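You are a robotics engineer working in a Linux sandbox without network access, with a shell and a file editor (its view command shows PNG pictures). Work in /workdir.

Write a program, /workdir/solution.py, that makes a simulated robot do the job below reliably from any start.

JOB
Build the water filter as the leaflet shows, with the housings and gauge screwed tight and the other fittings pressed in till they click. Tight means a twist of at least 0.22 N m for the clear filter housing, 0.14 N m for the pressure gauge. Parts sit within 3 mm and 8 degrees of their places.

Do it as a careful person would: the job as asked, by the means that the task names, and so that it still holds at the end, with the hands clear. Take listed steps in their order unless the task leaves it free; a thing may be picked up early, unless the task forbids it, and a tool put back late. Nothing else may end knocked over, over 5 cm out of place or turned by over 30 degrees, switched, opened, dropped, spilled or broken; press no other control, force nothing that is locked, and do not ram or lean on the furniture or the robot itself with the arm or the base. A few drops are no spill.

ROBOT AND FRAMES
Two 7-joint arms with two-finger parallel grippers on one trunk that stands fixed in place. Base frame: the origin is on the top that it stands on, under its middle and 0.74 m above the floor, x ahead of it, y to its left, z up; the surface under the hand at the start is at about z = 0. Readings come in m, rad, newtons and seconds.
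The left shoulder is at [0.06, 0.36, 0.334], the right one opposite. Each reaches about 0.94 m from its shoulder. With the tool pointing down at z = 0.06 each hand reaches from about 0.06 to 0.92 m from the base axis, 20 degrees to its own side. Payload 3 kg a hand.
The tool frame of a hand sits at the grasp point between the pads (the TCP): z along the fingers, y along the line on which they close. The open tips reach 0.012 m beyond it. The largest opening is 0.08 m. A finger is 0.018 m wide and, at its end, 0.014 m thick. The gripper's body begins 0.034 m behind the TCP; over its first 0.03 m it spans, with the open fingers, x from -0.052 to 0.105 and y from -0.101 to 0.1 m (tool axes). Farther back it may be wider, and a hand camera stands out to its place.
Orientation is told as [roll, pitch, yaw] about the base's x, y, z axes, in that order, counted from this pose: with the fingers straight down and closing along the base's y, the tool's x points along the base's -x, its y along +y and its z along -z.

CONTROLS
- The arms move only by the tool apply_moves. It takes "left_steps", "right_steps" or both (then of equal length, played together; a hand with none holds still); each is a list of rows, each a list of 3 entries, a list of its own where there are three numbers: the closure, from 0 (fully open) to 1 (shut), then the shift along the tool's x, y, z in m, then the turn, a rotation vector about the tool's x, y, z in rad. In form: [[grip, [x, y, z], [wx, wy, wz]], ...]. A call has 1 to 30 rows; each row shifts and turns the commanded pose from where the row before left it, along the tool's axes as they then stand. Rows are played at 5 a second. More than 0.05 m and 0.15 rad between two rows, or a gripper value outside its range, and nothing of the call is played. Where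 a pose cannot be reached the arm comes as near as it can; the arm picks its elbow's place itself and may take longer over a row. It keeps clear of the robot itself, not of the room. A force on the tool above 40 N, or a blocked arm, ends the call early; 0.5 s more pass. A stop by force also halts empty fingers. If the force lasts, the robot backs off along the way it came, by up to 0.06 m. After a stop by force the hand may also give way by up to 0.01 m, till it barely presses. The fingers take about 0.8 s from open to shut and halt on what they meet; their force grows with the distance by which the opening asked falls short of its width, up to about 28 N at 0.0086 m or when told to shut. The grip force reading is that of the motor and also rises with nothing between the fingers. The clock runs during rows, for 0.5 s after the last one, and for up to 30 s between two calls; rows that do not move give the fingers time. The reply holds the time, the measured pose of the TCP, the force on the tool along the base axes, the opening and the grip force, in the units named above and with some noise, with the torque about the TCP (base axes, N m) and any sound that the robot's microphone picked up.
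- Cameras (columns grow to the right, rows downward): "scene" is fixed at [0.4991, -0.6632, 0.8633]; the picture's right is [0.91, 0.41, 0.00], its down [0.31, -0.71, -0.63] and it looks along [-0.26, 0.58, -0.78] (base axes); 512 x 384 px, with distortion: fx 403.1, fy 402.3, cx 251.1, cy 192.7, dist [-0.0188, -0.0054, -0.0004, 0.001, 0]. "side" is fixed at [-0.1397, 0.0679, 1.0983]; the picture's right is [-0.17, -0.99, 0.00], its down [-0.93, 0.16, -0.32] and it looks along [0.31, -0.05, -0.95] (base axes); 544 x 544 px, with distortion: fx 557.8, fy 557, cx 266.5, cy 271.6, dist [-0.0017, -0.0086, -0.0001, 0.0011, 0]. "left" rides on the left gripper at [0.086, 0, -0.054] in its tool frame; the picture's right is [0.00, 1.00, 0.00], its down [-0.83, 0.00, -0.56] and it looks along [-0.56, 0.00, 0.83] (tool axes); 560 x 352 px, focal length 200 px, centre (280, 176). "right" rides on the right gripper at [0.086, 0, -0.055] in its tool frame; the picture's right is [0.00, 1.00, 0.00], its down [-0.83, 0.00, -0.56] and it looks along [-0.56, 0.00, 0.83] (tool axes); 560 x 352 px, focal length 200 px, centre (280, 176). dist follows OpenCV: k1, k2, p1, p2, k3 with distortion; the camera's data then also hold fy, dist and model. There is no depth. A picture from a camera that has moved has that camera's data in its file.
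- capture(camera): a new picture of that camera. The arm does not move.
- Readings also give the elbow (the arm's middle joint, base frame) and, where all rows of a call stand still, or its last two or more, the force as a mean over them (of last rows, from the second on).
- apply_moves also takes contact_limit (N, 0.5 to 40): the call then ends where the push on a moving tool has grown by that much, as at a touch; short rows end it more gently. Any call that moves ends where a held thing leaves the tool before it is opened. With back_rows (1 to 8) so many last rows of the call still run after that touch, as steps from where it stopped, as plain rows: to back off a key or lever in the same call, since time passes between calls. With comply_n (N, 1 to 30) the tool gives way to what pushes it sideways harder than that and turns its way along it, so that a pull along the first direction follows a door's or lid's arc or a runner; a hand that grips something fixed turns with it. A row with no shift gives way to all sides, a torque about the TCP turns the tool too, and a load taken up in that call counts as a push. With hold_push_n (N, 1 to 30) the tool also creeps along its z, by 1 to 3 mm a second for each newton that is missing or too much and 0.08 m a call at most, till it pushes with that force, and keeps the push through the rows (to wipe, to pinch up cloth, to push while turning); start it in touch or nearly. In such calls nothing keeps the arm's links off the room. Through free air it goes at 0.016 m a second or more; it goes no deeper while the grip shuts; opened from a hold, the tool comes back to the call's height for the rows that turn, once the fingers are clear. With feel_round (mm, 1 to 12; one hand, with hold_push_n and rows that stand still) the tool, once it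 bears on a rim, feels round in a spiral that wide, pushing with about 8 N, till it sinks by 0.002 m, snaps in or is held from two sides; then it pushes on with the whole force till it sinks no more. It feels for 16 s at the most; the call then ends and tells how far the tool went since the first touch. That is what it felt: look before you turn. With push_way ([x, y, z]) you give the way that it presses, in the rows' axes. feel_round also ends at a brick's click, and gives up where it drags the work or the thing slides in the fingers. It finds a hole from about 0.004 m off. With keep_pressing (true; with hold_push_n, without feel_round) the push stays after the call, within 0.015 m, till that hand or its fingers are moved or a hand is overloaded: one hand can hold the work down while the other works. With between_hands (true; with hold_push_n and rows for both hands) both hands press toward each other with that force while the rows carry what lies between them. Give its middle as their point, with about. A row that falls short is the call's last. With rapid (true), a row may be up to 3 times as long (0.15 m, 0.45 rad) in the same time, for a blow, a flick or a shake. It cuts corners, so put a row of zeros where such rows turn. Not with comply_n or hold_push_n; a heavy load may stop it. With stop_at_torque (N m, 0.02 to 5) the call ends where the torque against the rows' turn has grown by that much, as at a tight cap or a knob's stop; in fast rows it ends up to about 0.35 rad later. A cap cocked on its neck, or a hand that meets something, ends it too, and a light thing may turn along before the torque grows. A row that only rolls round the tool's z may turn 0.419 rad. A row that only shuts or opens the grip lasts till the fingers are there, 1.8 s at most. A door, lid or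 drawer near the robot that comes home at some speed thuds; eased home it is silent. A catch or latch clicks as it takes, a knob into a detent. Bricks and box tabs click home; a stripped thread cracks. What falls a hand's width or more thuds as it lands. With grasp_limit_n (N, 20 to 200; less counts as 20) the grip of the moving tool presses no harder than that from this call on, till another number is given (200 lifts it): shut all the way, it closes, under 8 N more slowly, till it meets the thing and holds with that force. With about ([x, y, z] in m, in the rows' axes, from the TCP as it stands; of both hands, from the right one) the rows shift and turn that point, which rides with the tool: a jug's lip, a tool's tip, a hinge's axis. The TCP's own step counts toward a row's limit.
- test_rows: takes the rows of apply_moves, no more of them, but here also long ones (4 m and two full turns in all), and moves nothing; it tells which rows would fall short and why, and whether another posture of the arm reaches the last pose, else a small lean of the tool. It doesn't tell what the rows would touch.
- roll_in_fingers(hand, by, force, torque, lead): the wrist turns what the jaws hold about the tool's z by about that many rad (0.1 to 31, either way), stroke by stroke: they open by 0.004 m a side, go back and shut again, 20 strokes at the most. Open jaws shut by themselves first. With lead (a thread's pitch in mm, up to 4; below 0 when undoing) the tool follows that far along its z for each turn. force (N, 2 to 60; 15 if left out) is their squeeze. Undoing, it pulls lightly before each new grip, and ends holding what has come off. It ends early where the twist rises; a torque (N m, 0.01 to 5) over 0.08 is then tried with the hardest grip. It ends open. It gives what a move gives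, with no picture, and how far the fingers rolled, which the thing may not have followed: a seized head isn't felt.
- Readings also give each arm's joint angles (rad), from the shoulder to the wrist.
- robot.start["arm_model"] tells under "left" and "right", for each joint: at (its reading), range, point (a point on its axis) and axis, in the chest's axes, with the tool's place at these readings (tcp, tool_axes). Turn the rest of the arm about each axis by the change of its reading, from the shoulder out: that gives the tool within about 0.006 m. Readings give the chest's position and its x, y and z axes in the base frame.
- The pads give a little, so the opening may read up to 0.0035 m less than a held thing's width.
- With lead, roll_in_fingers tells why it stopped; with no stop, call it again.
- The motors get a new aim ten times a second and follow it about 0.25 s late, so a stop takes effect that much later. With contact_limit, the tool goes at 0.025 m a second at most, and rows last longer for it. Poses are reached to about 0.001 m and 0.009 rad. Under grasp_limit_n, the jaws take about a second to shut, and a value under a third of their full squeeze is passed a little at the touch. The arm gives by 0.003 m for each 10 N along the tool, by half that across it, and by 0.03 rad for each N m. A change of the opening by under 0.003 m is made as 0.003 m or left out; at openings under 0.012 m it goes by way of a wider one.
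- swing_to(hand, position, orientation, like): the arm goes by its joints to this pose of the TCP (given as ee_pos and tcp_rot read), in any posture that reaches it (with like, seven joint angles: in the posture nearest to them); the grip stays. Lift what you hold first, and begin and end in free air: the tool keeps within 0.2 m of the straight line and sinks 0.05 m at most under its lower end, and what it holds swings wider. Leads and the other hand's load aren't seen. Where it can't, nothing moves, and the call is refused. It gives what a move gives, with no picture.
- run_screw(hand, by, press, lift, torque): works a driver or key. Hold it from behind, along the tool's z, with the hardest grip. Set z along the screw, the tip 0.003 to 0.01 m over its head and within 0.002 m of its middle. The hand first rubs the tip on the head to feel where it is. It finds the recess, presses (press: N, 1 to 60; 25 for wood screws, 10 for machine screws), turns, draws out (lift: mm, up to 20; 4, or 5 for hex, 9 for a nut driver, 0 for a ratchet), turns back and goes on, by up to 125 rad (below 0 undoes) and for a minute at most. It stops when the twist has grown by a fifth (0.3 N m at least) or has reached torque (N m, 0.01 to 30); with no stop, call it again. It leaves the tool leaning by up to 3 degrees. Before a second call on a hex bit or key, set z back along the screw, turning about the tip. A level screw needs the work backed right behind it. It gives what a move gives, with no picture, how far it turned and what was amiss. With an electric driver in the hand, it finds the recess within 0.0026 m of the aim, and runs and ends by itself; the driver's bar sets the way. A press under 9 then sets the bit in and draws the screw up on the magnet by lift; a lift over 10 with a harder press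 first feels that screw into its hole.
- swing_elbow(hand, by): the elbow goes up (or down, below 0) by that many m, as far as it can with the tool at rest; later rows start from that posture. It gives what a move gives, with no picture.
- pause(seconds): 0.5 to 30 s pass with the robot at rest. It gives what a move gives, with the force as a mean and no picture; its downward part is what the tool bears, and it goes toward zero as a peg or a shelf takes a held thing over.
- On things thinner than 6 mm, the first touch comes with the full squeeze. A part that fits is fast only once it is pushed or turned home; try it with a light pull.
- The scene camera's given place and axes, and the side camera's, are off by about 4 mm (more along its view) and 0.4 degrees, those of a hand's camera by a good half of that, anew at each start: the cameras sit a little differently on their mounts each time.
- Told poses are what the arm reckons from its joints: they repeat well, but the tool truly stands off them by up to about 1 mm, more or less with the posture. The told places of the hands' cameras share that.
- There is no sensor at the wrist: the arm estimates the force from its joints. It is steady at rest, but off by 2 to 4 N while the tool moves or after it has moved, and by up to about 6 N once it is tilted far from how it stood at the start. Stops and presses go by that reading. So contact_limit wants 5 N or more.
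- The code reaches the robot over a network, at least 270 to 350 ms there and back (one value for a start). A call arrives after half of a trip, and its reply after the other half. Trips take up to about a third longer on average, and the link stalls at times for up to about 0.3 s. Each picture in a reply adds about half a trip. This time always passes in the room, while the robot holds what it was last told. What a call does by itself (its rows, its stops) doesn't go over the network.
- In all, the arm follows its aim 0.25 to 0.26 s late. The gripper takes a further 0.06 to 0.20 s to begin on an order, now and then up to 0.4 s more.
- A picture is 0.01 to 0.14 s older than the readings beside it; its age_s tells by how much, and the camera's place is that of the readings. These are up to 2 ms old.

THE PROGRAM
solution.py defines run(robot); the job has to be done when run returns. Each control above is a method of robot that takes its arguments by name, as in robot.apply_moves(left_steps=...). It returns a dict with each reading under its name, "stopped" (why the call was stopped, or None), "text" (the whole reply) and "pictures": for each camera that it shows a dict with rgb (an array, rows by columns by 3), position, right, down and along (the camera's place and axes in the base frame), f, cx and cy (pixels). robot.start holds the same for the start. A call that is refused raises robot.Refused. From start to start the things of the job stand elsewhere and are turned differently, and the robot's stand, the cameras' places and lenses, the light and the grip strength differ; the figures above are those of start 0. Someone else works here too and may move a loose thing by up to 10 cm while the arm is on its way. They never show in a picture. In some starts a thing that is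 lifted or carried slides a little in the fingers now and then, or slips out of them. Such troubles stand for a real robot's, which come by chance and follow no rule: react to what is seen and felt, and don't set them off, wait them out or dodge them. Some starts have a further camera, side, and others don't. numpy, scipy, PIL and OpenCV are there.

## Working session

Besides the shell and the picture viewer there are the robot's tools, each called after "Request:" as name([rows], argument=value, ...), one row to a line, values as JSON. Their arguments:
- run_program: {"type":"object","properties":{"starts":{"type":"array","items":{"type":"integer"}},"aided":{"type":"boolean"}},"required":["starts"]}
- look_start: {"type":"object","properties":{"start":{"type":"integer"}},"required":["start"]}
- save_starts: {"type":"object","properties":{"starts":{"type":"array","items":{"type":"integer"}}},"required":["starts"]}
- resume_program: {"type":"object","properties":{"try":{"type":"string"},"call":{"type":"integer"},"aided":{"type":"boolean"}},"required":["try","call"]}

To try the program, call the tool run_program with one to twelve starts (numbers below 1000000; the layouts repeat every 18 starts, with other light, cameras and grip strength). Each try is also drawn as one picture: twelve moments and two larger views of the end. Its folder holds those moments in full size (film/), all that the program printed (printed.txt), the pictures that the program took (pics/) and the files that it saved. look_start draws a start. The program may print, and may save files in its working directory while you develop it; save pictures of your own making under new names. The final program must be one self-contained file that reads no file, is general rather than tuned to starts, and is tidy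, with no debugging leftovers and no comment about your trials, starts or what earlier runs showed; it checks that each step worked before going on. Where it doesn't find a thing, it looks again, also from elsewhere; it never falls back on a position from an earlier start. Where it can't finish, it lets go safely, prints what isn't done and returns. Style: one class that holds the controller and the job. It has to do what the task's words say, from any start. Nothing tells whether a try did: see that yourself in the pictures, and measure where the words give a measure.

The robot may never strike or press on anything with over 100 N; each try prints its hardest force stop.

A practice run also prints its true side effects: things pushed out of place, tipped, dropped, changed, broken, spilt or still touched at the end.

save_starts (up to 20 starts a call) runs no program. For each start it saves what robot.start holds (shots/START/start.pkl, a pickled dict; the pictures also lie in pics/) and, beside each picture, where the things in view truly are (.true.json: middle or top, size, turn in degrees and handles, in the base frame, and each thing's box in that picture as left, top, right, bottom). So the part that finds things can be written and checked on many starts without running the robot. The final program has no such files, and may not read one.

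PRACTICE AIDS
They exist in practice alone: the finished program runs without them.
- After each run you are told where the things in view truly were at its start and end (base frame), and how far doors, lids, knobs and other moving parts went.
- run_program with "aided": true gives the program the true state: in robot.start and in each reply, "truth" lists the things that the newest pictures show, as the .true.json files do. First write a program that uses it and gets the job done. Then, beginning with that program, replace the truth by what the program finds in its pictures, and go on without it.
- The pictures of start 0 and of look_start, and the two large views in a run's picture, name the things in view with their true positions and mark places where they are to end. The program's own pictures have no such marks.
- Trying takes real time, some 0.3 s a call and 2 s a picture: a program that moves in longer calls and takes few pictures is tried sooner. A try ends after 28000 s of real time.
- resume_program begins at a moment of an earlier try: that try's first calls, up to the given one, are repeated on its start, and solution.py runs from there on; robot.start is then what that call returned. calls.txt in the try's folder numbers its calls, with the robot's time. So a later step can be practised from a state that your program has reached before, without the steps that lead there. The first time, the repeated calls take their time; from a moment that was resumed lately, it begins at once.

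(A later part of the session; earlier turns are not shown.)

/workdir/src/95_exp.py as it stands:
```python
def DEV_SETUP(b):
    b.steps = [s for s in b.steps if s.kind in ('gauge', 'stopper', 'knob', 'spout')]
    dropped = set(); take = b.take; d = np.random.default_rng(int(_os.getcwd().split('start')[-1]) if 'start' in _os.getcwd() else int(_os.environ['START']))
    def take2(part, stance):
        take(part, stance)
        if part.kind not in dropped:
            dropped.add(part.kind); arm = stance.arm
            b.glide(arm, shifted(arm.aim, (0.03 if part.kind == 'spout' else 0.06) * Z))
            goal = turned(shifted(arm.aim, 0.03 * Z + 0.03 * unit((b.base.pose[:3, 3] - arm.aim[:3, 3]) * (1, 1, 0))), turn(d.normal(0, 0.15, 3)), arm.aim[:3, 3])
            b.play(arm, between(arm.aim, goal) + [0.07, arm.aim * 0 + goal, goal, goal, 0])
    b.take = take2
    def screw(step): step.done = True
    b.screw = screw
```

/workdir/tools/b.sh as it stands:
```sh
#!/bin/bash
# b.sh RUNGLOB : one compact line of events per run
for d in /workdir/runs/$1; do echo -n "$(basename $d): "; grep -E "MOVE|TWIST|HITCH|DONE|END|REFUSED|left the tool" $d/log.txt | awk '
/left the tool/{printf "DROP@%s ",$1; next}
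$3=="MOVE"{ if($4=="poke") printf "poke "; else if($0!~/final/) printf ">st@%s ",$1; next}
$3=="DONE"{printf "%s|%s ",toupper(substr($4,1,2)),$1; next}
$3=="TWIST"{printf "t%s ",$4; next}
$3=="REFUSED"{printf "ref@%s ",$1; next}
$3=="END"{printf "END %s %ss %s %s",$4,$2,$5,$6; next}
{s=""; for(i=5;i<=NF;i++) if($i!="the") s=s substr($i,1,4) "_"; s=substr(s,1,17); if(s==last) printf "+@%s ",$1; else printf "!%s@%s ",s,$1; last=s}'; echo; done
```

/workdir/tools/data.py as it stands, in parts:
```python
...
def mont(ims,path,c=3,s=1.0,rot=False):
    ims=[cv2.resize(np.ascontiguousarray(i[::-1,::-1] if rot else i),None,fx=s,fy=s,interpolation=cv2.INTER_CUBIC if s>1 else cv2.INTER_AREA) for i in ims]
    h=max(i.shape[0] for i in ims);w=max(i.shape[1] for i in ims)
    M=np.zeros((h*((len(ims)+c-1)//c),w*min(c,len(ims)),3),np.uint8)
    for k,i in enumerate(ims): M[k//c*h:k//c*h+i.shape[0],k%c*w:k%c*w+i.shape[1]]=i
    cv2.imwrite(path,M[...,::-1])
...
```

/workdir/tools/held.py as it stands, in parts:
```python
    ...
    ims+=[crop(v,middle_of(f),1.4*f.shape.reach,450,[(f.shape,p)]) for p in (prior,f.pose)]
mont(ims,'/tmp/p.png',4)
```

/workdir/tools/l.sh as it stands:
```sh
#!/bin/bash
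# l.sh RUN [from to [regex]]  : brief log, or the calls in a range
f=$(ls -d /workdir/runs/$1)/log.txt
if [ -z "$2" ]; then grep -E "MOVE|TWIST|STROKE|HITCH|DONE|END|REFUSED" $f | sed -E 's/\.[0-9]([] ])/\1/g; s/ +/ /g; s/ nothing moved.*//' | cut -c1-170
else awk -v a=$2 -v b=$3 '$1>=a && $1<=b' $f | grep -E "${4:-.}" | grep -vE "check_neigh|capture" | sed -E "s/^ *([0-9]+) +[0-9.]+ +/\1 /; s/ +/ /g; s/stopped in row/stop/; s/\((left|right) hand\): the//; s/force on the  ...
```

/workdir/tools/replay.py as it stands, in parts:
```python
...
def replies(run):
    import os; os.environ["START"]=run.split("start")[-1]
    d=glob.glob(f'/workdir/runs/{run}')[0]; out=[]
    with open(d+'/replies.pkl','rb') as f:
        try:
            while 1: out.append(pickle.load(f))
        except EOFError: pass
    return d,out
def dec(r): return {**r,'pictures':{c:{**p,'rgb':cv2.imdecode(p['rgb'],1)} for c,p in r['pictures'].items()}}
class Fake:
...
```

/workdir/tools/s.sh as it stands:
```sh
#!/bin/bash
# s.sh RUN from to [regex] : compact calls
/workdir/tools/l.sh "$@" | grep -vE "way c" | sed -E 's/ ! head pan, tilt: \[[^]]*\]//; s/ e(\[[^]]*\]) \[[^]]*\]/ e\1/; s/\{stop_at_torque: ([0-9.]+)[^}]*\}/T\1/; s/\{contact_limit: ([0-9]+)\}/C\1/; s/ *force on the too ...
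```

Request:
run_program(starts=[145,146,147,149,151,152,154,155,158,161], aided=true)

```text
start 145: the program ran to its end; ended at 1092 s after 461 calls; force stops 9, the hardest at 40 N; side effects: none; picture: runs/024_start145/film.png
truly, at the start (base frame, m): filter base middle [0.325, 0.104, 0.029], turned -4.0 degrees; orange sealing ring middle [0.275, 0.515, 0.017], turned -94.0 degrees; cream sediment filter middle [0.483, -0.013, 0.02], turned -11.0 degrees; orange sealing ring middle [0.269, 0.431, 0.017], turned -94.0 degrees; black carbon filter middle [0.396, -0.26, 0.054], turned 72.0 degrees; orange sealing ring middle [0.263, 0.347, 0.017], turned -94.0 degrees; green mineral filter middle [0.253, -0.287, 0.054], turned -46.0 degrees; clear filter housing middle [0.44, 0.505, 0.064], turned -94.0 degrees; clear filter housing middle [0.353, 0.225, 0.039], turned 151.0 degrees; clear filter housing middle [0.443, 0.297, 0.064], turned -121.0 degrees; white inlet elbow middle [0.383, 0.533, 0.016], turned 30.0 degrees; pressure gauge middle [0.263, -0.181, 0.025], turned -85.0 degrees; red flush stopper middle [0.367, 0.411, 0.021], turned -142.0 degrees; blue flow knob middle [0.278, -0.064, 0.019], turned 44.0 degrees; steel filter spout middle [0.456, -0.276, 0.089], turned -96.0 degrees; water filter leaflet middle [0.614, 0.182, 0.133], turned -93.0 degrees
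truly, at the end (base frame, m): filter base middle [0.325, 0.104, 0.029], turned -4.0 degrees; orange sealing ring middle [0.275, 0.515, 0.017], turned -94.0 degrees; cream sediment filter middle [0.483, -0.013, 0.02], turned -11.0 degrees; orange sealing ring middle [0.269, 0.431, 0.017], turned -94.0 degrees; black carbon filter middle [0.396, -0.26, 0.054], turned 72.0 degrees; orange sealing ring middle [0.263, 0.347, 0.017], turned -94.0 degrees; green mineral filter middle [0.253, -0.287, 0.054], turned -46.0 degrees; clear filter housing middle [0.44, 0.505, 0.064], turned -94.0 degrees; clear filter housing middle [0.353, 0.227, 0.039], turned 151.0 degrees; clear filter housing middle [0.443, 0.297, 0.064], turned -121.0 degrees; white inlet elbow middle [0.383, 0.534, 0.016], turned 30.0 degrees; pressure gauge middle [0.263, 0.065, 0.057], turned -62.0 degrees; red flush stopper middle [0.322, 0.06, 0.048], turned -51.0 degrees; blue flow knob middle [0.342, -0.093, 0.019], turned 123.0 degrees; steel filter spout middle [0.456, -0.277, 0.089], turned -97.0 degrees
Not done: knob, spout (the knob did not go in).

start 146: the program ran to its end; ended at 328 s after 186 calls; force stops 0; side effects: none; picture: runs/024_start146/film.png
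truly, at the start (base frame, m): filter base middle [0.338, 0.046, 0.029], turned 11.0 degrees; orange sealing ring middle [0.265, 0.405, 0.017], turned -92.0 degrees; cream sediment filter middle [0.43, -0.192, 0.054], turned -107.0 degrees; orange sealing ring middle [0.263, 0.321, 0.017], turned -92.0 degrees; black carbon filter middle [0.374, -0.394, 0.054], turned -171.0 degrees; orange sealing ring middle [0.26, 0.237, 0.017], turned -92.0 degrees; green mineral filter middle [0.338, -0.331, 0.054], turned 43.0 degrees; clear filter housing middle [0.445, 0.515, 0.028], turned 179.0 degrees; clear filter housing middle [0.361, 0.51, 0.028], turned 91.0 degrees; clear filter housing middle [0.464, 0.225, 0.064], turned -13.0 degrees; white inlet elbow middle [0.374, 0.38, 0.016], turned 38.0 degrees; pressure gauge middle [0.248, -0.292, 0.025], turned -15.0 degrees; red flush stopper middle [0.338, 0.233, 0.021], turned -172.0 degrees; blue flow knob middle [0.271, -0.165, 0.019], turned -92.0 degrees; steel filter spout middle [0.457, -0.361, 0.089], turned -90.0 degrees; water filter leaflet middle [0.634, 0.06, 0.133], turned -93.0 degrees
truly, at the end (base frame, m): filter base middle [0.338, 0.046, 0.029], turned 11.0 degrees; orange sealing ring middle [0.265, 0.405, 0.017], turned -92.0 degrees; cream sediment filter middle [0.43, -0.192, 0.054], turned -107.0 degrees; orange sealing ring middle [0.263, 0.321, 0.017], turned -92.0 degrees; black carbon filter middle [0.374, -0.394, 0.054], turned -171.0 degrees; orange sealing ring middle [0.26, 0.237, 0.017], turned -92.0 degrees; green mineral filter middle [0.337, -0.334, 0.054], turned 49.0 degrees; clear filter housing middle [0.445, 0.515, 0.028], turned 179.0 degrees; clear filter housing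 middle [0.361, 0.51, 0.028], turned 91.0 degrees; clear filter housing middle [0.464, 0.225, 0.064], turned -13.0 degrees; white inlet elbow middle [0.374, 0.38, 0.016], turned 38.0 degrees; pressure gauge middle [0.287, -0.008, 0.057], turned 40.0 degrees; red flush stopper middle [0.346, 0.003, 0.048], turned 111.0 degrees; blue flow knob middle [0.405, 0.015, 0.051], turned -64.0 degrees; steel filter spout middle [0.378, -0.261, 0.016], turned 92.0 degrees
Not done: spout (there is no way to get the spout to its place).

start 147: the program ran to its end; ended at 495 s after 253 calls; force stops 0; side effects: none; picture: runs/024_start147/film.png
truly, at the start (base frame, m): filter base middle [0.286, 0.071, 0.029], turned -81.0 degrees; orange sealing ring middle [0.28, 0.459, 0.017], turned -90.0 degrees; cream sediment filter middle [0.452, -0.175, 0.054], turned 69.0 degrees; orange sealing ring middle [0.28, 0.375, 0.017], turned -90.0 degrees; black carbon filter middle [0.362, -0.286, 0.054], turned 142.0 degrees; orange sealing ring middle [0.28, 0.291, 0.017], turned -90.0 degrees; green mineral filter middle [0.331, -0.357, 0.054], turned -20.0 degrees; clear filter housing middle [0.547, 0.512, 0.028], turned 116.0 degrees; clear filter housing middle [0.445, 0.375, 0.064], turned -90.0 degrees; clear filter housing middle [0.388, 0.099, 0.028], turned -165.0 degrees; white inlet elbow middle [0.362, 0.488, 0.016], turned -49.0 degrees; pressure gauge middle [0.255, -0.213, 0.025], turned 63.0 degrees; red flush stopper middle [0.385, 0.357, 0.021], turned -100.0 degrees; blue flow knob middle [0.256, -0.133, 0.019], turned 123.0 degrees; steel filter spout middle [0.457, -0.311, 0.089], turned -90.0 degrees; water filter leaflet middle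 [0.636, 0.064, 0.133], turned -88.0 degrees
truly, at the end (base frame, m): filter base middle [0.286, 0.071, 0.029], turned -81.0 degrees; orange sealing ring middle [0.28, 0.459, 0.017], turned -90.0 degrees; cream sediment filter middle [0.452, -0.175, 0.054], turned 69.0 degrees; orange sealing ring middle [0.28, 0.375, 0.017], turned -91.0 degrees; black carbon filter middle [0.361, -0.287, 0.054], turned 141.0 degrees; orange sealing ring middle [0.28, 0.291, 0.017], turned -90.0 degrees; green mineral filter middle [0.331, -0.414, 0.021], turned 0.0 degrees; clear filter housing middle [0.547, 0.512, 0.028], turned 116.0 degrees; clear filter housing middle [0.52, 0.285, 0.03], turned 158.0 degrees; clear filter housing middle [0.387, 0.098, 0.028], turned -165.0 degrees; white inlet elbow middle [0.362, 0.488, 0.016], turned -49.0 degrees; pressure gauge middle [0.233, 0.124, 0.057], turned 104.0 degrees; red flush stopper middle [0.242, 0.065, 0.048], turned 92.0 degrees; blue flow knob middle [0.251, 0.006, 0.051], turned 93.0 degrees; steel filter spout middle [0.388, -0.277, 0.016], turned 134.0 degrees
Not done: spout (there is no way to get the spout to its place).

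start 149: the program ran to its end; ended at 496 s after 262 calls; force stops 0; side effects: none; picture: runs/024_start149/film.png
truly, at the start (base frame, m): filter base middle [0.285, -0.001, 0.029], turned 14.0 degrees; orange sealing ring middle [0.288, 0.405, 0.017], turned -90.0 degrees; cream sediment filter middle [0.326, -0.467, 0.02], turned 95.0 degrees; orange sealing ring middle [0.288, 0.321, 0.017], turned -90.0 degrees; black carbon filter middle [0.414, -0.204, 0.054], turned 128.0 degrees; orange sealing ring middle [0.288, 0.237, 0.017], turned -90.0 degrees; green mineral filter middle [0.403, -0.291, 0.054], turned -92.0 degrees; clear filter housing middle [0.464, 0.366, 0.064], turned 22.0 degrees; clear filter housing middle [0.567, 0.281, 0.028], turned -1.0 degrees; clear filter housing middle [0.527, 0.114, 0.028], turned -163.0 degrees; white inlet elbow middle [0.354, 0.219, 0.016], turned 58.0 degrees; pressure gauge middle [0.23, -0.22, 0.017], turned -19.0 degrees; red flush stopper middle [0.394, 0.334, 0.021], turned 173.0 degrees; blue flow knob middle [0.279, -0.148, 0.016], turned -98.0 degrees; steel filter spout middle [0.452, -0.364, 0.089], turned -92.0 degrees; water filter leaflet middle [0.644, -0.011, 0.133], turned -90.0 degrees
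truly, at the end (base frame, m): filter base middle [0.285, -0.001, 0.029], turned 14.0 degrees; orange sealing ring middle [0.288, 0.405, 0.017], turned -90.0 degrees; cream sediment filter middle [0.326, -0.467, 0.02], turned 95.0 degrees; orange sealing ring middle [0.288, 0.321, 0.017], turned -90.0 degrees; black carbon filter middle [0.414, -0.205, 0.054], turned 128.0 degrees; orange sealing ring middle [0.288, 0.237, 0.017], turned -90.0 degrees; green mineral filter middle [0.403, -0.291, 0.054], turned -92.0 degrees; clear filter housing middle [0.464, 0.366, 0.064], turned 22.0 degrees; clear filter housing middle [0.567, 0.281, 0.028], turned -1.0 degrees; clear filter housing middle [0.527, 0.114, 0.028], turned -163.0 degrees; white inlet elbow middle [0.354, 0.219, 0.016], turned 58.0 degrees; pressure gauge middle [0.238, -0.058, 0.057], turned -169.0 degrees; red flush stopper middle [0.296, -0.043, 0.048], turned 149.0 degrees; blue flow knob middle [0.354, -0.029, 0.051], turned -59.0 degrees; steel filter spout middle [0.468, -0.382, 0.008], turned 154.0 degrees
Not done: spout (there is no way to get the spout to its place).

start 151: the program ran to its end; ended at 462 s after 252 calls; force stops 0; side effects: none; picture: runs/024_start151/film.png
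truly, at the start (base frame, m): filter base middle [0.361, -0.081, 0.029], turned -91.0 degrees; orange sealing ring middle [0.265, 0.31, 0.017], turned -91.0 degrees; cream sediment filter middle [0.295, -0.476, 0.054], turned -127.0 degrees; orange sealing ring middle [0.264, 0.226, 0.017], turned -91.0 degrees; black carbon filter middle [0.344, -0.405, 0.054], turned -179.0 degrees; orange sealing ring middle [0.263, 0.142, 0.017], turned -91.0 degrees; green mineral filter middle [0.431, -0.34, 0.054], turned -3.0 degrees; clear filter housing middle [0.43, 0.309, 0.064], turned -91.0 degrees; clear filter housing middle [0.452, 0.209, 0.064], turned 147.0 degrees; clear filter housing middle [0.359, 0.339, 0.064], turned 2.0 degrees; white inlet elbow middle [0.357, 0.122, 0.016], turned -6.0 degrees; pressure gauge middle [0.252, -0.392, 0.027], turned -94.0 degrees; red flush stopper middle [0.355, 0.155, 0.021], turned 177.0 degrees; blue flow knob middle [0.258, -0.314, 0.019], turned -94.0 degrees; steel filter spout middle [0.419, -0.48, 0.089], turned -94.0 degrees; water filter leaflet middle [0.624, -0.073, 0.133], turned -89.0 degrees
truly, at the end (base frame, m): filter base middle [0.361, -0.081, 0.029], turned -91.0 degrees; orange sealing ring middle [0.265, 0.31, 0.017], turned -91.0 degrees; cream sediment filter middle [0.216, 0.058, 0.046], turned -70.0 degrees; orange sealing ring middle [0.264, 0.226, 0.017], turned -91.0 degrees; black carbon filter middle [0.36, -0.399, 0.054], turned 171.0 degrees; orange sealing ring middle [0.26, 0.142, 0.017], turned -92.0 degrees; green mineral filter middle [0.431, -0.34, 0.054], turned -3.0 degrees; clear filter housing middle [0.43, 0.309, 0.064], turned -91.0 degrees; clear filter housing middle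 [0.452, 0.209, 0.064], turned 147.0 degrees; clear filter housing middle [0.359, 0.339, 0.064], turned 2.0 degrees; white inlet elbow middle [0.357, 0.122, 0.016], turned -6.0 degrees; pressure gauge middle [0.319, -0.02, 0.057], turned -163.0 degrees; red flush stopper middle [0.317, -0.08, 0.048], turned -30.0 degrees; blue flow knob middle [0.316, -0.14, 0.051], turned -88.0 degrees; steel filter spout middle [0.366, -0.475, 0.016], turned -65.0 degrees
Not done: spout (there is no way to get the spout to its place).

start 152: the program ran to its end; ended at 454 s after 228 calls; force stops 0; side effects: none; picture: runs/024_start152/film.png
truly, at the start (base frame, m): filter base middle [0.335, 0.011, 0.029], turned 166.0 degrees; orange sealing ring middle [0.277, 0.399, 0.017], turned -87.0 degrees; cream sediment filter middle [0.468, -0.193, 0.054], turned 83.0 degrees; orange sealing ring middle [0.281, 0.315, 0.017], turned -87.0 degrees; black carbon filter middle [0.388, -0.227, 0.054], turned 63.0 degrees; orange sealing ring middle [0.285, 0.232, 0.017], turned -87.0 degrees; green mineral filter middle [0.335, -0.371, 0.054], turned 4.0 degrees; clear filter housing middle [0.45, 0.515, 0.028], turned 176.0 degrees; clear filter housing middle [0.482, 0.317, 0.064], turned 156.0 degrees; clear filter housing middle [0.493, 0.132, 0.028], turned -170.0 degrees; white inlet elbow middle [0.391, 0.187, 0.012], turned -146.0 degrees; pressure gauge middle [0.268, -0.259, 0.027], turned -104.0 degrees; red flush stopper middle [0.38, 0.249, 0.021], turned 91.0 degrees; blue flow knob middle [0.247, -0.191, 0.019], turned -60.0 degrees; steel filter spout middle [0.418, -0.374, 0.089], turned -104.0 degrees; water filter leaflet middle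 [0.634, -0.039, 0.133], turned -89.0 degrees
truly, at the end (base frame, m): filter base middle [0.335, 0.011, 0.029], turned 165.0 degrees; orange sealing ring middle [0.277, 0.399, 0.017], turned -87.0 degrees; cream sediment filter middle [0.468, -0.193, 0.054], turned 83.0 degrees; orange sealing ring middle [0.281, 0.315, 0.017], turned -87.0 degrees; black carbon filter middle [0.388, -0.227, 0.054], turned 63.0 degrees; orange sealing ring middle [0.285, 0.232, 0.017], turned -87.0 degrees; green mineral filter middle [0.335, -0.371, 0.054], turned 4.0 degrees; clear filter housing middle [0.45, 0.515, 0.028], turned 176.0 degrees; clear filter housing middle [0.482, 0.317, 0.064], turned 156.0 degrees; clear filter housing middle [0.493, 0.132, 0.028], turned -170.0 degrees; white inlet elbow middle [0.391, 0.186, 0.012], turned -147.0 degrees; pressure gauge middle [0.404, 0.038, 0.057], turned -92.0 degrees; red flush stopper middle [0.346, 0.054, 0.048], turned -18.0 degrees; blue flow knob middle [0.288, 0.069, 0.051], turned 2.0 degrees; steel filter spout middle [0.353, -0.361, 0.016], turned 151.0 degrees
Not done: spout (there is no way to get the spout to its place).

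start 154: the program ran to its end; ended at 319 s after 164 calls; force stops 0; side effects: none; picture: runs/024_start154/film.png
truly, at the start (base frame, m): filter base middle [0.288, -0.079, 0.029], turned -154.0 degrees; orange sealing ring middle [0.218, 0.297, 0.017], turned -89.0 degrees; cream sediment filter middle [0.266, -0.439, 0.054], turned 90.0 degrees; orange sealing ring middle [0.219, 0.213, 0.017], turned -89.0 degrees; black carbon filter middle [0.406, -0.382, 0.054], turned -18.0 degrees; orange sealing ring middle [0.22, 0.129, 0.017], turned -89.0 degrees; green mineral filter middle [0.364, -0.286, 0.054], turned -31.0 degrees; clear filter housing middle [0.305, 0.415, 0.028], turned -175.0 degrees; clear filter housing middle [0.414, 0.241, 0.064], turned -177.0 degrees; clear filter housing middle [0.326, 0.098, 0.064], turned -1.0 degrees; white inlet elbow middle [0.395, 0.154, 0.016], turned 159.0 degrees; pressure gauge middle [0.238, -0.346, 0.025], turned 79.0 degrees; red flush stopper middle [0.305, 0.209, 0.021], turned 147.0 degrees; blue flow knob middle [0.188, -0.299, 0.015], turned -79.0 degrees; steel filter spout middle [0.381, -0.481, 0.089], turned -102.0 degrees; water filter leaflet middle [0.578, 0.017, 0.133], turned -94.0 degrees
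truly, at the end (base frame, m): filter base middle [0.288, -0.078, 0.029], turned -154.0 degrees; orange sealing ring middle [0.218, 0.297, 0.017], turned -89.0 degrees; cream sediment filter middle [0.195, -0.403, 0.028], turned 73.0 degrees; orange sealing ring middle [0.219, 0.213, 0.017], turned -89.0 degrees; black carbon filter middle [0.406, -0.382, 0.054], turned -18.0 degrees; orange sealing ring middle [0.22, 0.129, 0.017], turned -89.0 degrees; green mineral filter middle [0.364, -0.286, 0.054], turned -31.0 degrees; clear filter housing middle [0.305, 0.415, 0.028], turned -175.0 degrees; clear filter housing middle [0.414, 0.241, 0.064], turned -177.0 degrees; clear filter housing middle [0.326, 0.098, 0.064], turned -1.0 degrees; white inlet elbow middle [0.395, 0.154, 0.016], turned 159.0 degrees; pressure gauge middle [0.323, -0.013, 0.057], turned 6.0 degrees; red flush stopper middle [0.269, -0.039, 0.048], turned 48.0 degrees; blue flow knob middle [0.215, -0.065, 0.051], turned -172.0 degrees; steel filter spout middle [0.313, -0.414, 0.016], turned 115.0 degrees
Not done: spout (there is no way to get the spout to its place).

start 155: the program ran to its end; ended at 290 s after 144 calls; force stops 0; side effects: none; picture: runs/024_start155/film.png
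truly, at the start (base frame, m): filter base middle [0.343, -0.057, 0.029], turned 159.0 degrees; orange sealing ring middle [0.276, 0.364, 0.017], turned -94.0 degrees; cream sediment filter middle [0.299, -0.441, 0.054], turned 161.0 degrees; orange sealing ring middle [0.271, 0.28, 0.017], turned -94.0 degrees; black carbon filter middle [0.346, -0.275, 0.054], turned 5.0 degrees; orange sealing ring middle [0.265, 0.196, 0.017], turned -94.0 degrees; green mineral filter middle [0.44, -0.238, 0.054], turned -177.0 degrees; clear filter housing middle [0.428, 0.38, 0.064], turned -118.0 degrees; clear filter housing middle [0.469, 0.272, 0.064], turned 42.0 degrees; clear filter housing middle [0.442, 0.148, 0.064], turned -141.0 degrees; white inlet elbow middle [0.353, 0.171, 0.016], turned 128.0 degrees; pressure gauge middle [0.247, -0.329, 0.027], turned -96.0 degrees; red flush stopper middle [0.333, 0.234, 0.021], turned 31.0 degrees; blue flow knob middle [0.255, -0.252, 0.019], turned -96.0 degrees; steel filter spout middle [0.411, -0.423, 0.089], turned -96.0 degrees; grey parts board middle [0.356, 0.274, 0.011], turned -94.0 degrees
truly, at the end (base frame, m): filter base middle [0.343, -0.057, 0.029], turned 159.0 degrees; orange sealing ring middle [0.276, 0.364, 0.017], turned -94.0 degrees; cream sediment filter middle [0.299, -0.441, 0.054], turned 161.0 degrees; orange sealing ring middle [0.271, 0.28, 0.017], turned -94.0 degrees; black carbon filter middle [0.346, -0.275, 0.054], turned 5.0 degrees; orange sealing ring middle [0.265, 0.196, 0.017], turned -94.0 degrees; green mineral filter middle [0.44, -0.238, 0.054], turned -177.0 degrees; clear filter housing middle [0.428, 0.38, 0.064], turned -118.0 degrees; clear filter housing middle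 [0.469, 0.272, 0.064], turned 42.0 degrees; clear filter housing middle [0.442, 0.148, 0.064], turned -141.0 degrees; white inlet elbow middle [0.354, 0.171, 0.016], turned 128.0 degrees; pressure gauge middle [0.415, -0.037, 0.057], turned 3.0 degrees; red flush stopper middle [0.34, 0.207, 0.016], turned -110.0 degrees; blue flow knob middle [0.256, -0.251, 0.019], turned -96.0 degrees; steel filter spout middle [0.411, -0.424, 0.089], turned -96.0 degrees
Not done: stopper, knob, spout (the stopper is nowhere to be seen).

start 158: the program ran to its end; ended at 258 s after 139 calls; force stops 0; side effects: none; picture: runs/024_start158/film.png
truly, at the start (base frame, m): filter base middle [0.324, -0.014, 0.029], turned -159.0 degrees; orange sealing ring middle [0.28, 0.359, 0.017], turned -90.0 degrees; cream sediment filter middle [0.263, -0.447, 0.054], turned 52.0 degrees; orange sealing ring middle [0.28, 0.275, 0.017], turned -90.0 degrees; black carbon filter middle [0.48, -0.317, 0.054], turned 149.0 degrees; orange sealing ring middle [0.28, 0.191, 0.017], turned -90.0 degrees; green mineral filter middle [0.396, -0.315, 0.054], turned 4.0 degrees; clear filter housing middle [0.45, 0.469, 0.028], turned -177.0 degrees; clear filter housing middle [0.37, 0.156, 0.064], turned 6.0 degrees; clear filter housing middle [0.472, 0.182, 0.064], turned -38.0 degrees; white inlet elbow middle [0.496, 0.289, 0.012], turned 54.0 degrees; pressure gauge middle [0.248, -0.309, 0.025], turned -67.0 degrees; red flush stopper middle [0.4, 0.293, 0.021], turned -93.0 degrees; blue flow knob middle [0.227, -0.215, 0.015], turned -152.0 degrees; steel filter spout middle [0.453, -0.407, 0.089], turned -90.0 degrees; water filter leaflet middle [0.638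, -0.036, 0.133], turned -89.0 degrees
truly, at the end (base frame, m): filter base middle [0.324, -0.014, 0.029], turned -159.0 degrees; orange sealing ring middle [0.28, 0.359, 0.017], turned -90.0 degrees; cream sediment filter middle [0.263, -0.447, 0.054], turned 52.0 degrees; orange sealing ring middle [0.28, 0.275, 0.017], turned -90.0 degrees; black carbon filter middle [0.48, -0.317, 0.054], turned 149.0 degrees; orange sealing ring middle [0.28, 0.191, 0.017], turned -90.0 degrees; green mineral filter middle [0.396, -0.315, 0.054], turned 4.0 degrees; clear filter housing middle [0.45, 0.469, 0.028], turned -177.0 degrees; clear filter housing middle [0.37, 0.156, 0.064], turned 6.0 degrees; clear filter housing middle [0.472, 0.182, 0.064], turned -38.0 degrees; white inlet elbow middle [0.496, 0.289, 0.012], turned 54.0 degrees; pressure gauge middle [0.364, 0.049, 0.057], turned -35.0 degrees; red flush stopper middle [0.308, 0.027, 0.048], turned 4.0 degrees; blue flow knob middle [0.315, -0.109, 0.011], turned 156.0 degrees; steel filter spout middle [0.453, -0.409, 0.089], turned -91.0 degrees; blue parts board middle [0.361, -0.331, 0.015], turned -90.0 degrees
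Not done: knob, spout (there is no free way for the arm).
The left arm is not clear yet: there is no free way for the arm.
The left arm is not clear yet: there is no free way for the arm.
The left arm is not clear yet: there is no free way for the arm.
The left arm is not clear yet: there is no free way for the arm.

start 161: the program ran to its end; ended at 142 s after 72 calls; force stops 0; side effects: none; picture: runs/024_start161/film.png
truly, at the start (base frame, m): filter base middle [0.328, 0.042, 0.029], turned -28.0 degrees; orange sealing ring middle [0.262, 0.462, 0.017], turned -86.0 degrees; cream sediment filter middle [0.444, -0.202, 0.054], turned 109.0 degrees; orange sealing ring middle [0.268, 0.379, 0.017], turned -86.0 degrees; black carbon filter middle [0.361, -0.247, 0.054], turned 25.0 degrees; orange sealing ring middle [0.274, 0.295, 0.017], turned -86.0 degrees; green mineral filter middle [0.274, -0.323, 0.054], turned -108.0 degrees; clear filter housing middle [0.428, 0.495, 0.064], turned -70.0 degrees; clear filter housing middle [0.544, 0.409, 0.028], turned -85.0 degrees; clear filter housing middle [0.403, 0.181, 0.028], turned 176.0 degrees; white inlet elbow middle [0.346, 0.517, 0.013], turned -81.0 degrees; pressure gauge middle [0.27, -0.197, 0.025], turned 91.0 degrees; red flush stopper middle [0.349, 0.392, 0.021], turned -72.0 degrees; blue flow knob middle [0.273, -0.129, 0.019], turned -35.0 degrees; steel filter spout middle [0.46, -0.315, 0.089], turned -91.0 degrees; water filter leaflet middle [0.617, 0.132, 0.133], turned -90.0 degrees
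truly, at the end (base frame, m): filter base middle [0.328, 0.042, 0.029], turned -28.0 degrees; orange sealing ring middle [0.262, 0.462, 0.017], turned -86.0 degrees; cream sediment filter middle [0.444, -0.202, 0.054], turned 109.0 degrees; orange sealing ring middle [0.268, 0.379, 0.017], turned -86.0 degrees; black carbon filter middle [0.361, -0.247, 0.054], turned 25.0 degrees; orange sealing ring middle [0.274, 0.295, 0.017], turned -86.0 degrees; green mineral filter middle [0.274, -0.323, 0.054], turned -108.0 degrees; clear filter housing middle [0.428, 0.495, 0.064], turned -70.0 degrees; clear filter housing middle [0.544, 0.409, 0.028], turned -85.0 degrees; clear filter housing middle [0.403, 0.181, 0.028], turned 176.0 degrees; white inlet elbow middle [0.346, 0.517, 0.013], turned -81.0 degrees; pressure gauge middle [0.29, -0.19, 0.028], turned 39.0 degrees; red flush stopper middle [0.349, 0.392, 0.021], turned -72.0 degrees; blue flow knob middle [0.273, -0.129, 0.019], turned -35.0 degrees; steel filter spout middle [0.46, -0.316, 0.089], turned -91.0 degrees
Not done: gauge, stopper, knob, spout (there is no way to get the gauge to its place).
```

```bash
cd /workdir/tools; mv ../src/95_exp.py exp_drop.py; ./b.sh "024*" | cut -c1-700; grep -h "search spout" ../runs/024*/log.txt | awk '$1>30' | cut -c1-120
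```

```text
024_start145: !gaug_slip_out_of_@39 GA|64 !stop_slip_out_of_@75 >st@88 ST|120 !knob_slip_out_of_@131 !knob_did_not_go_i@157 +@166 +@175 +@184 +@193 +@202 >st@202 +@228 +@237 +@247 +@257 +@266 +@276 >st@276 +@302 +@311 +@321 +@331 +@341 +@351 >st@351 +@377 +@386 +@396 +@405 +@415 +@425 >st@425 +@451 END 2 1092.2s cpu39 real1879
024_start146: !gaug_slip_out_of_@39 GA|65 !stop_slip_out_of_@77 ST|102 !knob_is_not_wher_@109 !knob_slip_out_of_@129 KN|155 !spou_is_not_wher_@160 !spou_slip_out_of_@177 !ther_is_no_way_to@185 END 3 328.1s cpu23 real473
024_start147: !gaug_slip_out_of_@39 GA|64 !stop_slip_out_of_@76 >st@90 !hous_slip_out_of_@100 !stop_is_not_wher_@108 >st@130 !stop_has_move_a_l@153 ref@162 ST|172 !knob_slip_out_of_@183 >st@192 !knob_has_move_a_l@212 ref@221 KN|229 !spou_slip_out_of_@240 !ther_is_no_way_to@252 END 3 494.6s cpu47 real702
024_start149: !gaug_slip_out_of_@39 GA|72 !stop_slip_out_of_@85 ST|114 !knob_slip_out_of_@126 >st@135 KN|169 !spou_slip_out_of_@180 ref@199 !spou_need_anot_st@202 +@204 !spou_did_not_go_i@230 !spou_need_anot_st@235 +@240 +@243 >st@243 +@245 >st@245 +@247 >st@247 +@250 !spou_is_not_wher_@253 !ther_is_no_way_to@261 END 3 495.9s cpu50 real721
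024_start151: !gaug_is_not_wher_@28 >st@35 !blac_slip_out_of_@45 !gaug_is_not_wher_@53 >st@59 !crea_slip_out_of_@69 !gaug_is_not_wher_@77 >st@83 !gaug_slip_out_of_@110 GA|138 !stop_slip_out_of_@150 >st@159 ref@186 ST|194 !knob_slip_out_of_@206 KN|231 !spou_slip_out_of_@243 !ther_is_no_way_to@251 END 3 461.8s cpu35 real638
024_start152: !gaug_slip_out_of_@39 GA|67 !stop_slip_out_of_@79 >st@97 !stop_has_move_a_l@115 !stop_is_not_wher_@119 >st@136 ST|169 !knob_slip_out_of_@181 KN|207 !spou_slip_out_of_@219 !ther_is_no_way_to@227 END 3 454.2s cpu42 real629
024_start154: !gaug_slip_out_of_@39 GA|63 !stop_slip_out_of_@75 ST|100 !knob_slip_out_of_@111 ref@133 KN|142 !spou_slip_out_of_@155 !ther_is_no_way_to@163 END 3 319.3s cpu30 real460
024_start155: !gaug_slip_out_of_@39 >st@48 GA|81 !stop_slip_out_of_@92 !stop_is_nowh_to_b@143 END 1 289.9s cpu38 real421
024_start158: !gaug_slip_out_of_@39 GA|64 !stop_slip_out_of_@75 >st@87 !stop_need_anot_st@118 ST|126 !knob_slip_out_of_@138 !ther_is_no_free_w@139 +@139 +@139 +@139 +@139 +@139 +@139 +@139 +@139 +@139 +@139 +@139 +@139 +@139 +@139 +@139 +@139 +@139 +@139 +@139 +@139 +@139 +@139 +@139 +@139 +@139 +@139 +@139 +@139 +@139 +@139 +@139 +@139 END 2 258.0s cpu62 real409
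024_start161: !gaug_slip_out_of_@39 !ther_is_no_way_to@71 END 0 141.4s cpu25 real200
 167  288.7   search spout s1.06 f0.63 [459.2 -361.7 85.8] err[1.2 0.3 -3.2] tilt 5.4/4 yaw -90.3/-90.0
 185  320.2   search spout s0.95 f0.55 [560.6 -28.8 28.5] err[182.6 232.2 12.5] tilt 87.2/92 yaw 175.5/92.0
 248  481.3   search spout s0.71 f0.30 [621.5 -117.8 24.9] err[233.5 159.2 8.9] tilt 103.3/92 yaw 87.0/134.0
 252  486.3   search spout s0.77 f0.37 [625.6 -115.0 5.4] err[237.6 162.0 -10.6] tilt 90.8/92 yaw 90.8/134.0
 188  352.4   search spout s0.91 f0.48 [361.0 -316.1 18.2] err[0.0 -1.1 2.2] tilt 93.1/92 yaw 116.4/116.0
 261  491.3   search spout s0.78 f0.47 [716.6 -381.6 23.2] err[248.6 0.4 15.2] tilt 93.4/88 yaw -173.0/154.0
 251  455.7   search spout s0.94 f0.54 [631.2 -279.4 87.5] err[265.2 195.6 71.5] tilt 5.0/92 yaw 178.6/-65.0
 227  446.1   search spout s0.76 f0.38 [569.6 -177.0 13.6] err[216.6 184.0 -2.4] tilt 91.5/93 yaw -1.2/151.0
 163  310.4   search spout s0.76 f0.35 [563.7 -205.0 27.9] err[250.7 209.0 11.9] tilt 90.6/92 yaw -94.5/115.0
```

```bash
cd /workdir/tools; export OMP_NUM_THREADS=1; cat > /tmp/a.py <<'E'
from replay import *; from data import mont
ims=[]
for run,ns in (('146',(183,185)),('147',(246,248)),('149',(261,)),('151',(251,)),('152',(225,227)),('154',(163,))):
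    d,R=replies('024_start'+run)
    for n in ns: ims.append(list(dec(R[n][2])['pictures'].values())[0]['rgb'])
mont(ims,'/tmp/p.png',3)
E
python < /tmp/a.py
```

```text
(no output)
```

View /tmp/p.png

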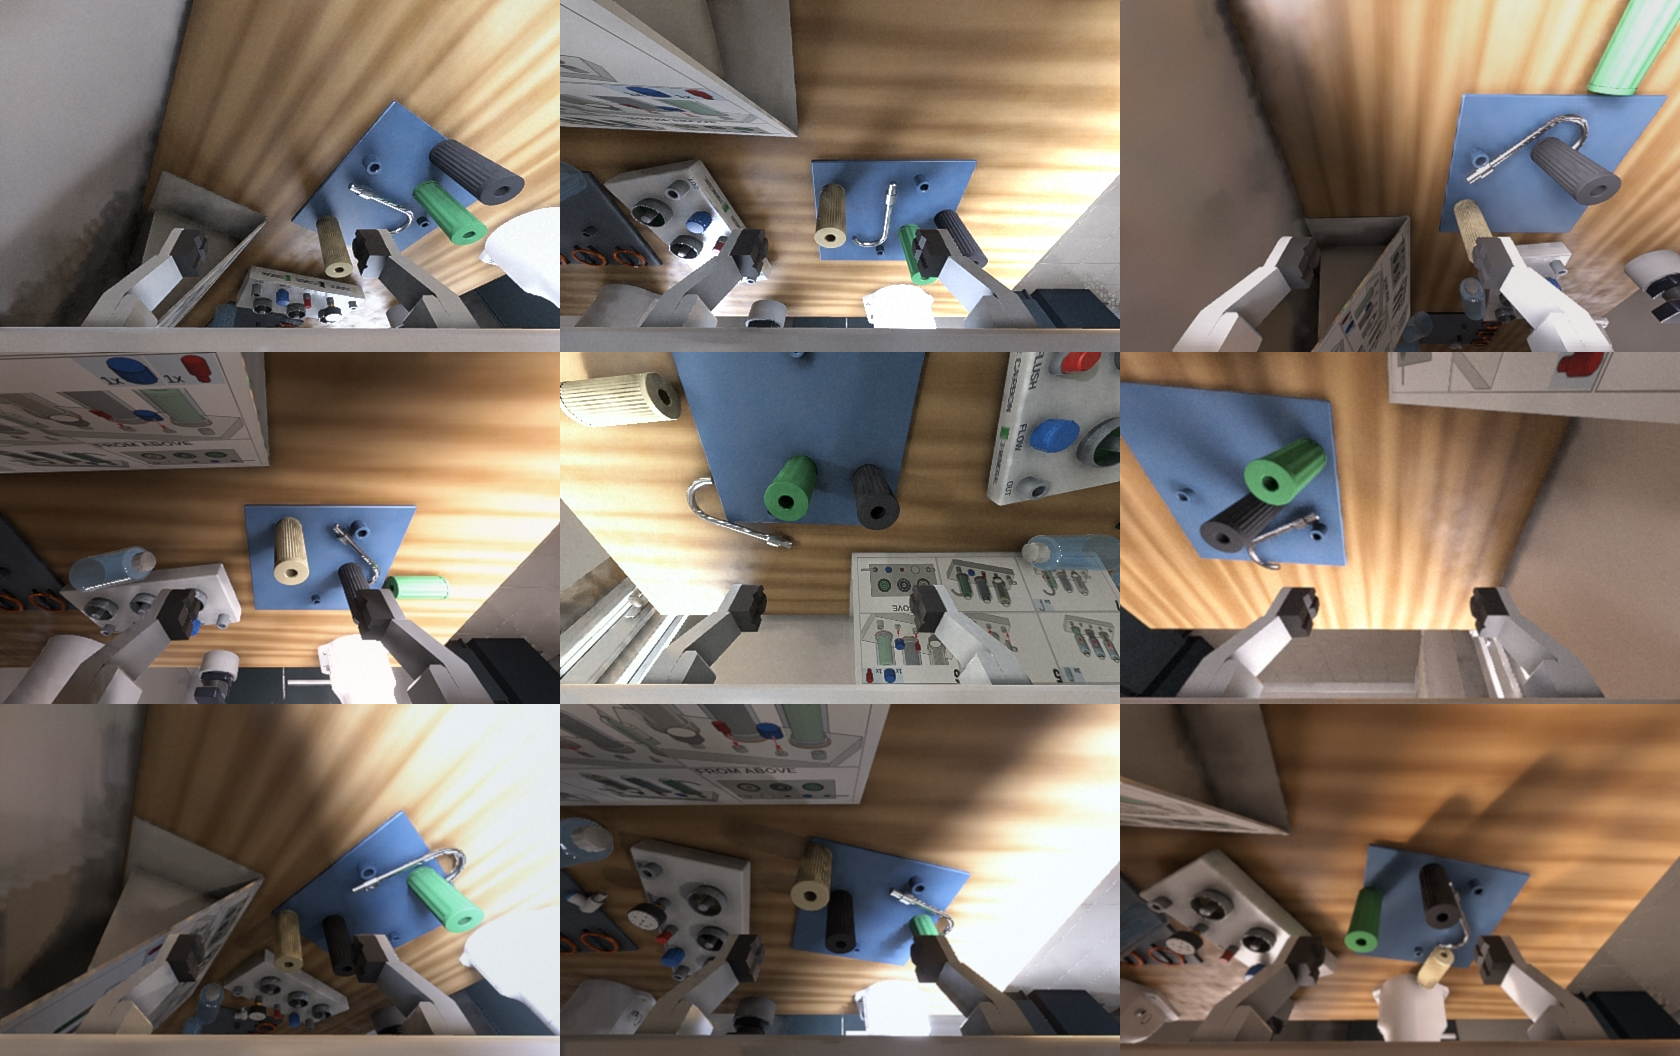

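```bash
cd /workdir/tools; export OMP_NUM_THREADS=1; cat callset.py; grep -l "spout slipped" ../runs/0{18,19,20,21}*/log.txt; ./s.sh 024_start155 92 145 "search|MOVE|HITCH" | cut -c1-150 | head -6;  ./s.sh 024_start161 39 75 "search|MOVE|HITCH|fit" | cut -c1-150; ./s.sh 024_start158 131 139 | cut -c1-150 | head -14; ./s.sh 024_start145 131 176 | cut -c1-190
```

```text
"""callset.py RUN...: stores args of refit_ring/refit_held/refit_near/search calls in RUN/callset.pkl; calls(glob,name) yields them with views rebuilt"""
import sys,os
from replay import *
NAMES=('refit_ring','refit_held','refit_near','search')
def extract(run):
    d,R=replies(run); G={'__name__':'sol'}; exec(compile(open(d+'/solution.py').read(),d+'/solution.py','exec'),G); D=G['_D']; out=[]
    rv=G['read_view']
    def rv2(*a): v=rv(*a); v.call=D.calls; return v
    G['read_view']=rv2
    def lite(a):
        if isinstance(a,list): return [lite(x) for x in a]
        if hasattr(a,'told'): return ('view',a.call,a.mount.error,a.tool,a.opening)
        if hasattr(a,'shape') and hasattr(a,'kind'): return ('thing',a.kind,a.pose)
        return a
    def hook(name):
        f=G[name]
        def g(*a):
            c=dict(name=name,run=run,call=D.calls,args=[lite(x) for x in a],truth=D.truth,by=sys._getframe(1).f_code.co_name); r=f(*a)
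            if D.calls>28: out.append(c)
            return r
        G[name]=g
    for n in NAMES:
        if n in G: hook(n)
    try: G['run'](Fake(R,int(os.environ.get('UPTO',1e9))),False)
    except Done as e: pass
    pickle.dump(out,open(d+'/callset.pkl','wb'))
def calls(glb,name,want=lambda c:1):
    from lib import read_view,Record,make_thing
    for f in sorted(glob.glob(f'/workdir/runs/{glb}/callset.pkl')):
        R=None
        for c in pickle.load(open(f,'rb')):
            c=Record(**c)
            if c.name!=name or not want(c): continue
            R=R or replies(c.run)[1]
            def full(a):
                if isinstance(a,list): return [full(x) for x in a]
                if isinstance(a,tuple) and len(a) and isinstance(a[0],str):
                    if a[0]=='thing': return make_thing(*a[1:])
                    p=list(dec(R[a[1]][2])['pictures'].values())[0]; v=read_view(p,Record(error=a[2],doubt=3),a[3],a[4]); v.raw=p['rgb']; return v
                return a
            c.args=[full(a) for a in c.args]; yield c
if __name__=='__main__':
    for r in sys.argv[1:]: extract(r)
../runs/018_start7/log.txt
92 HITCH stopper slipped out of the fingers 
100 search stopper s0.62 f0.34 [338.5 205.2 24.4] err[-1.5 -1.8 8.4] tilt 58.3/90
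104 search stopper s0.67 f0.39 [337.8 205.5 22.5] err[-2.2 -1.5 6.5] tilt 62.8/90
108 search stopper s0.70 f0.41 [337.1 206.0 21.4] err[-2.9 -1.0 5.4] tilt 61.5/90
114 search stopper s0.70 f0.41 [337.0 206.3 20.8] err[-3.0 -0.7 4.8] tilt 59.4/90
118 search stopper s0.69 f0.40 [342.4 202.9 23.5] err[2.4 -4.1 7.5] tilt 23.1/90
39 HITCH gauge slipped out of the fingers 
48 search gauge s0.54 f0.62 [358.5 -242.6 22.9] err[68.5 -52.6 -5.1] tilt 142.7/90
52 search gauge s0.69 f0.59 [359.8 -248.0 26.4] err[69.8 -58.0 -1.6] tilt 176.9/90
57 search gauge s0.69 f0.62 [359.4 -246.5 25.8] err[69.4 -56.5 -2.2] tilt 172.4/90
61 search gauge s0.37 f0.29 [565.7 -58.5 16.5] err[275.7 131.5 -11.5] tilt 78.7/90
66 search gauge s0.70 f0.60 [358.9 -248.1 24.2] err[68.9 -58.1 -3.8] tilt 172.4/90
71 search gauge s0.79 f0.75 [360.1 -247.5 14.7] err[70.1 -57.5 -13.3] tilt 175.0/90
71 HITCH LookupError there is no way to get the gauge to its place 
131 approach knob s1.30 f0.80 d[1.2 0.1 0.0] [228.4 -214.9 15.1] err[1.4 0.1 0.1] tilt 27.9/23
132 . l 2 [225.1 -215.4 56.9] op 47.3 
133 approach knob s1.06 f0.61 d[-0.2 -0.1 -0.0] [228.2 -215.0 15.0] err[1.2 0.0 0.0] tilt 27.4/23
134 . l 13 C8 [224.4 -214.9 21.7] op 47.3 
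135 . l 1 [224.4 -214.9 21.8] op 29.1 
136 . l 3 [224.1 -214.4 45.6] op 29.1 
137 . l 2 [224.7 -214.4 105.4] op 29.1 
138 . l 7 [232.6 -194.2 142.4] e[-0.4 -0.7 1.0] op 0.0 ! heard: thud
138 HITCH knob slipped out of the fingers 
139 . l 1 [232.6 -194.2 142.4] op 12.0 
139 HITCH RuntimeError there is no free way for the arm 
139 HITCH RuntimeError there is no free way for the arm 
139 HITCH RuntimeError there is no free way for the arm 
139 HITCH RuntimeError there is no free way for the arm 
131 . l 6 [286.8 -36.7 137.0] op 0.0 ! heard: thud
131 HITCH knob slipped out of the fingers 
132 . l 1 [286.7 -36.7 136.9] op 12.0 
133 . l 1 [286.4 -36.7 167.3] op 12.0 
134 . l 1 [286.5 -36.6 167.0] op 80.0 
135 . l swing [321.7 24.6 208.2] op 80.0 dq0.06
137 . l swing [285.2 -136.8 221.1] op 80.0 dq0.21
139 . l swing [164.7 -25.7 208.5] op 80.0 dq0.06
140 search knob s1.10 f0.73 [230.0 -13.8 11.4] err[0.0 -0.8 0.4] tilt 4.7/180
140 MOVE knob left [230.0 -13.8 14.5] tilt0 op47 c0.1 -> left [381.8 55.9 55.0] tilt0 op47 c0.1 final w29 z14 gc0.0 cpu22 real355
141 . l 1 [164.8 -25.7 208.0] op 47.0 
142 . l swing [230.0 -14.1 164.4] op 47.0 dq0.09
143 approach knob s1.17 f0.71 d[0.0 -0.9 0.0] [230.0 -14.7 9.5] err[0.0 -1.7 -1.5] tilt 0.6/180
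144 . l 3 [230.4 -14.7 43.0] op 47.0 
145 approach knob s1.12 f0.66 d[-0.0 -0.8 0.1] [230.0 -15.4 9.6] err[0.0 -2.4 -1.4] tilt 1.1/180
146 . l 11 C8 [230.4 -15.0 14.2] op 47.0 
147 . l 1 [230.1 -15.0 14.2] op 29.3 
148 . l 3 [230.2 -15.1 38.8] op 29.3 
149 . l 3 [229.8 -14.1 158.4] e[-0.4 1.1 -0.2] op 29.3 
150 . l swing [382.4 56.3 145.3] op 29.3 dq0.19
151 prior knob [382.4 55.9 140.6] err[0.4 -2.1 -1.4] tilt 0.2/180
151 held knob s0.76 f0.68 [382.0 55.7 141.8] err[0.0 -2.3 -0.2] tilt 0.2/180
151 track base s1.01 f0.70 d[0.5 -0.4 -0.0] [325.8 103.9 28.0] err[0.8 -0.1 -1.0] tilt 0.0/0 yaw -4.2/-4.0
152 . l 2 [382.6 56.8 79.4] op 29.3 
153 prior knob [382.6 56.4 74.7] err[0.6 -1.6 -1.3] tilt 0.2/180
153 held knob s0.83 f0.66 [382.1 56.4 76.0] err[0.1 -1.6 -0.0] tilt 0.1/180
153 track base s0.89 f0.69 d[-0.5 0.1 -0.0] [325.3 104.0 28.0] err[0.3 -0.0 -1.0] tilt 0.0/0 yaw -4.2/-4.0
153 track base s0.89 f0.69 d[0.5 -0.9 0.0] [325.3 104.0 28.0] err[0.3 0.0 -1.0] tilt 0.0/0 yaw -4.3/-4.0
154 . l 9 C8 [382.2 55.5 68.0] e[-0.2 -0.6 14.6] op 29.3 ! stop 6
155 . l 5 C8 [382.4 55.5 68.0] e[-0.0 -0.6 14.6] op 29.3 ! stop 2
156 . l 5 {hold_push_n: 26, feel_round: 4} [381.8 60.2 66.8] e[-0.6 4.7 -1.2] op 29.0 ! the left tool went since the first touch: [-0.0004, 0.005, -0.
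157 . l 2 [381.9 59.3 75.4] op 29.0 
157 HITCH knob did not go in 
157 MOVE knob held -> left [381.6 56.3 53.4] tilt0 op47 c0.1 final w29 z13 gc0.0 cpu23 real443
158 . l 2 [382.0 60.7 164.8] op 29.0 
159 . l swing [382.1 56.2 143.5] op 29.0 dq0.09
160 prior knob [382.5 56.1 138.8] err[1.5 -0.9 -2.2] tilt 0.1/180
160 held knob s0.99 f0.80 [382.1 56.1 140.4] err[1.1 -0.9 -0.6] tilt 0.1/180
160 track base s1.07 f0.77 d[-0.2 0.3 -0.0] [325.1 104.3 28.0] err[0.1 0.3 -1.0] tilt 0.0/0 yaw -4.3/-4.0
161 . l 2 [381.8 55.9 78.5] op 29.0 
162 prior knob [382.2 55.8 73.8] err[2.2 -1.2 -3.2] tilt 0.1/180
162 held knob s1.00 f0.79 [381.6 55.9 76.4] err[1.6 -1.1 -0.6] tilt 0.1/180
162 track base s0.86 f0.74 d[0.4 -0.0 -0.1] [325.6 104.3 27.9] err[0.6 0.3 -1.1] tilt 0.0/0 yaw -4.2/-4.0
162 track base s0.86 f0.75 d[-0.5 -0.0 -0.1] [325.6 104.3 27.9] err[0.6 0.3 -1.1] tilt 0.0/0 yaw -4.2/-4.0
163 . l 9 C8 [382.4 55.9 66.9] e[-0.0 -0.1 14.9] op 29.0 ! stop 6
164 . l 5 C8 [382.2 55.9 66.9] e[-0.2 -0.1 15.0] op 29.0 ! stop 2
165 . l 5 {hold_push_n: 26, feel_round: 4} [382.1 59.3 67.1] e[-0.1 3.4 0.2] op 29.0 ! the left tool went since the first touch: [0.0, 0.0033, -0.0001
166 . l 2 [382.5 58.8 73.4] op 29.0 
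166 HITCH knob did not go in 
166 MOVE knob held -> left [382.0 55.9 51.9] tilt0 op47 c0.1 final w29 z12 gc0.0 cpu24 real489
167 . l 2 [381.4 59.8 163.1] op 29.0 
168 . l swing [381.9 55.8 171.8] op 29.0 dq0.06
169 prior knob [381.5 55.7 167.1] err[-1.5 -1.3 -1.9] tilt 0.2/180
169 held knob s0.91 f0.78 [381.7 55.3 169.2] err[-1.3 -1.7 0.2] tilt 0.2/180
169 track base s1.04 f0.74 d[0.2 -1.0 -0.0] [325.7 103.3 28.0] err[0.7 -0.7 -1.0] tilt 0.0/0 yaw -4.2/-4.0
170 . l 3 [383.0 55.6 78.5] op 29.0 
171 prior knob [382.6 55.5 73.8] err[-1.4 -0.5 -2.2] tilt 0.2/180
171 held knob s0.88 f0.68 [382.7 55.4 76.2] err[-1.3 -0.6 0.2] tilt 0.1/180
171 track base s0.95 f0.76 d[-0.4 0.2 -0.2] [325.4 103.5 27.8] err[0.4 -0.5 -1.2] tilt 0.0/0 yaw -4.1/-4.0
172 . l 9 C8 [382.0 55.4 66.8] e[-0.4 -0.1 14.7] op 29.0 ! stop 6
173 . l 5 C8 [382.0 55.4 66.8] e[-0.4 -0.1 14.7] op 29.0 ! stop 2
174 . l 5 {hold_push_n: 26, feel_round: 4} [384.2 54.3 66.8] e[2.2 -1.1 0.0] op 29.0 ! the left tool went since the first touch: [0.002, -0.0009, -0.0
175 . l 2 [384.4 54.2 73.6] op 29.0 
175 HITCH knob did not go in 
175 MOVE knob held -> left [381.9 54.9 52.1] tilt0 op47 c0.3 final w29 z12 gc0.0 cpu24 real530
176 . l 2 [384.9 54.0 163.9] op 29.0 
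```

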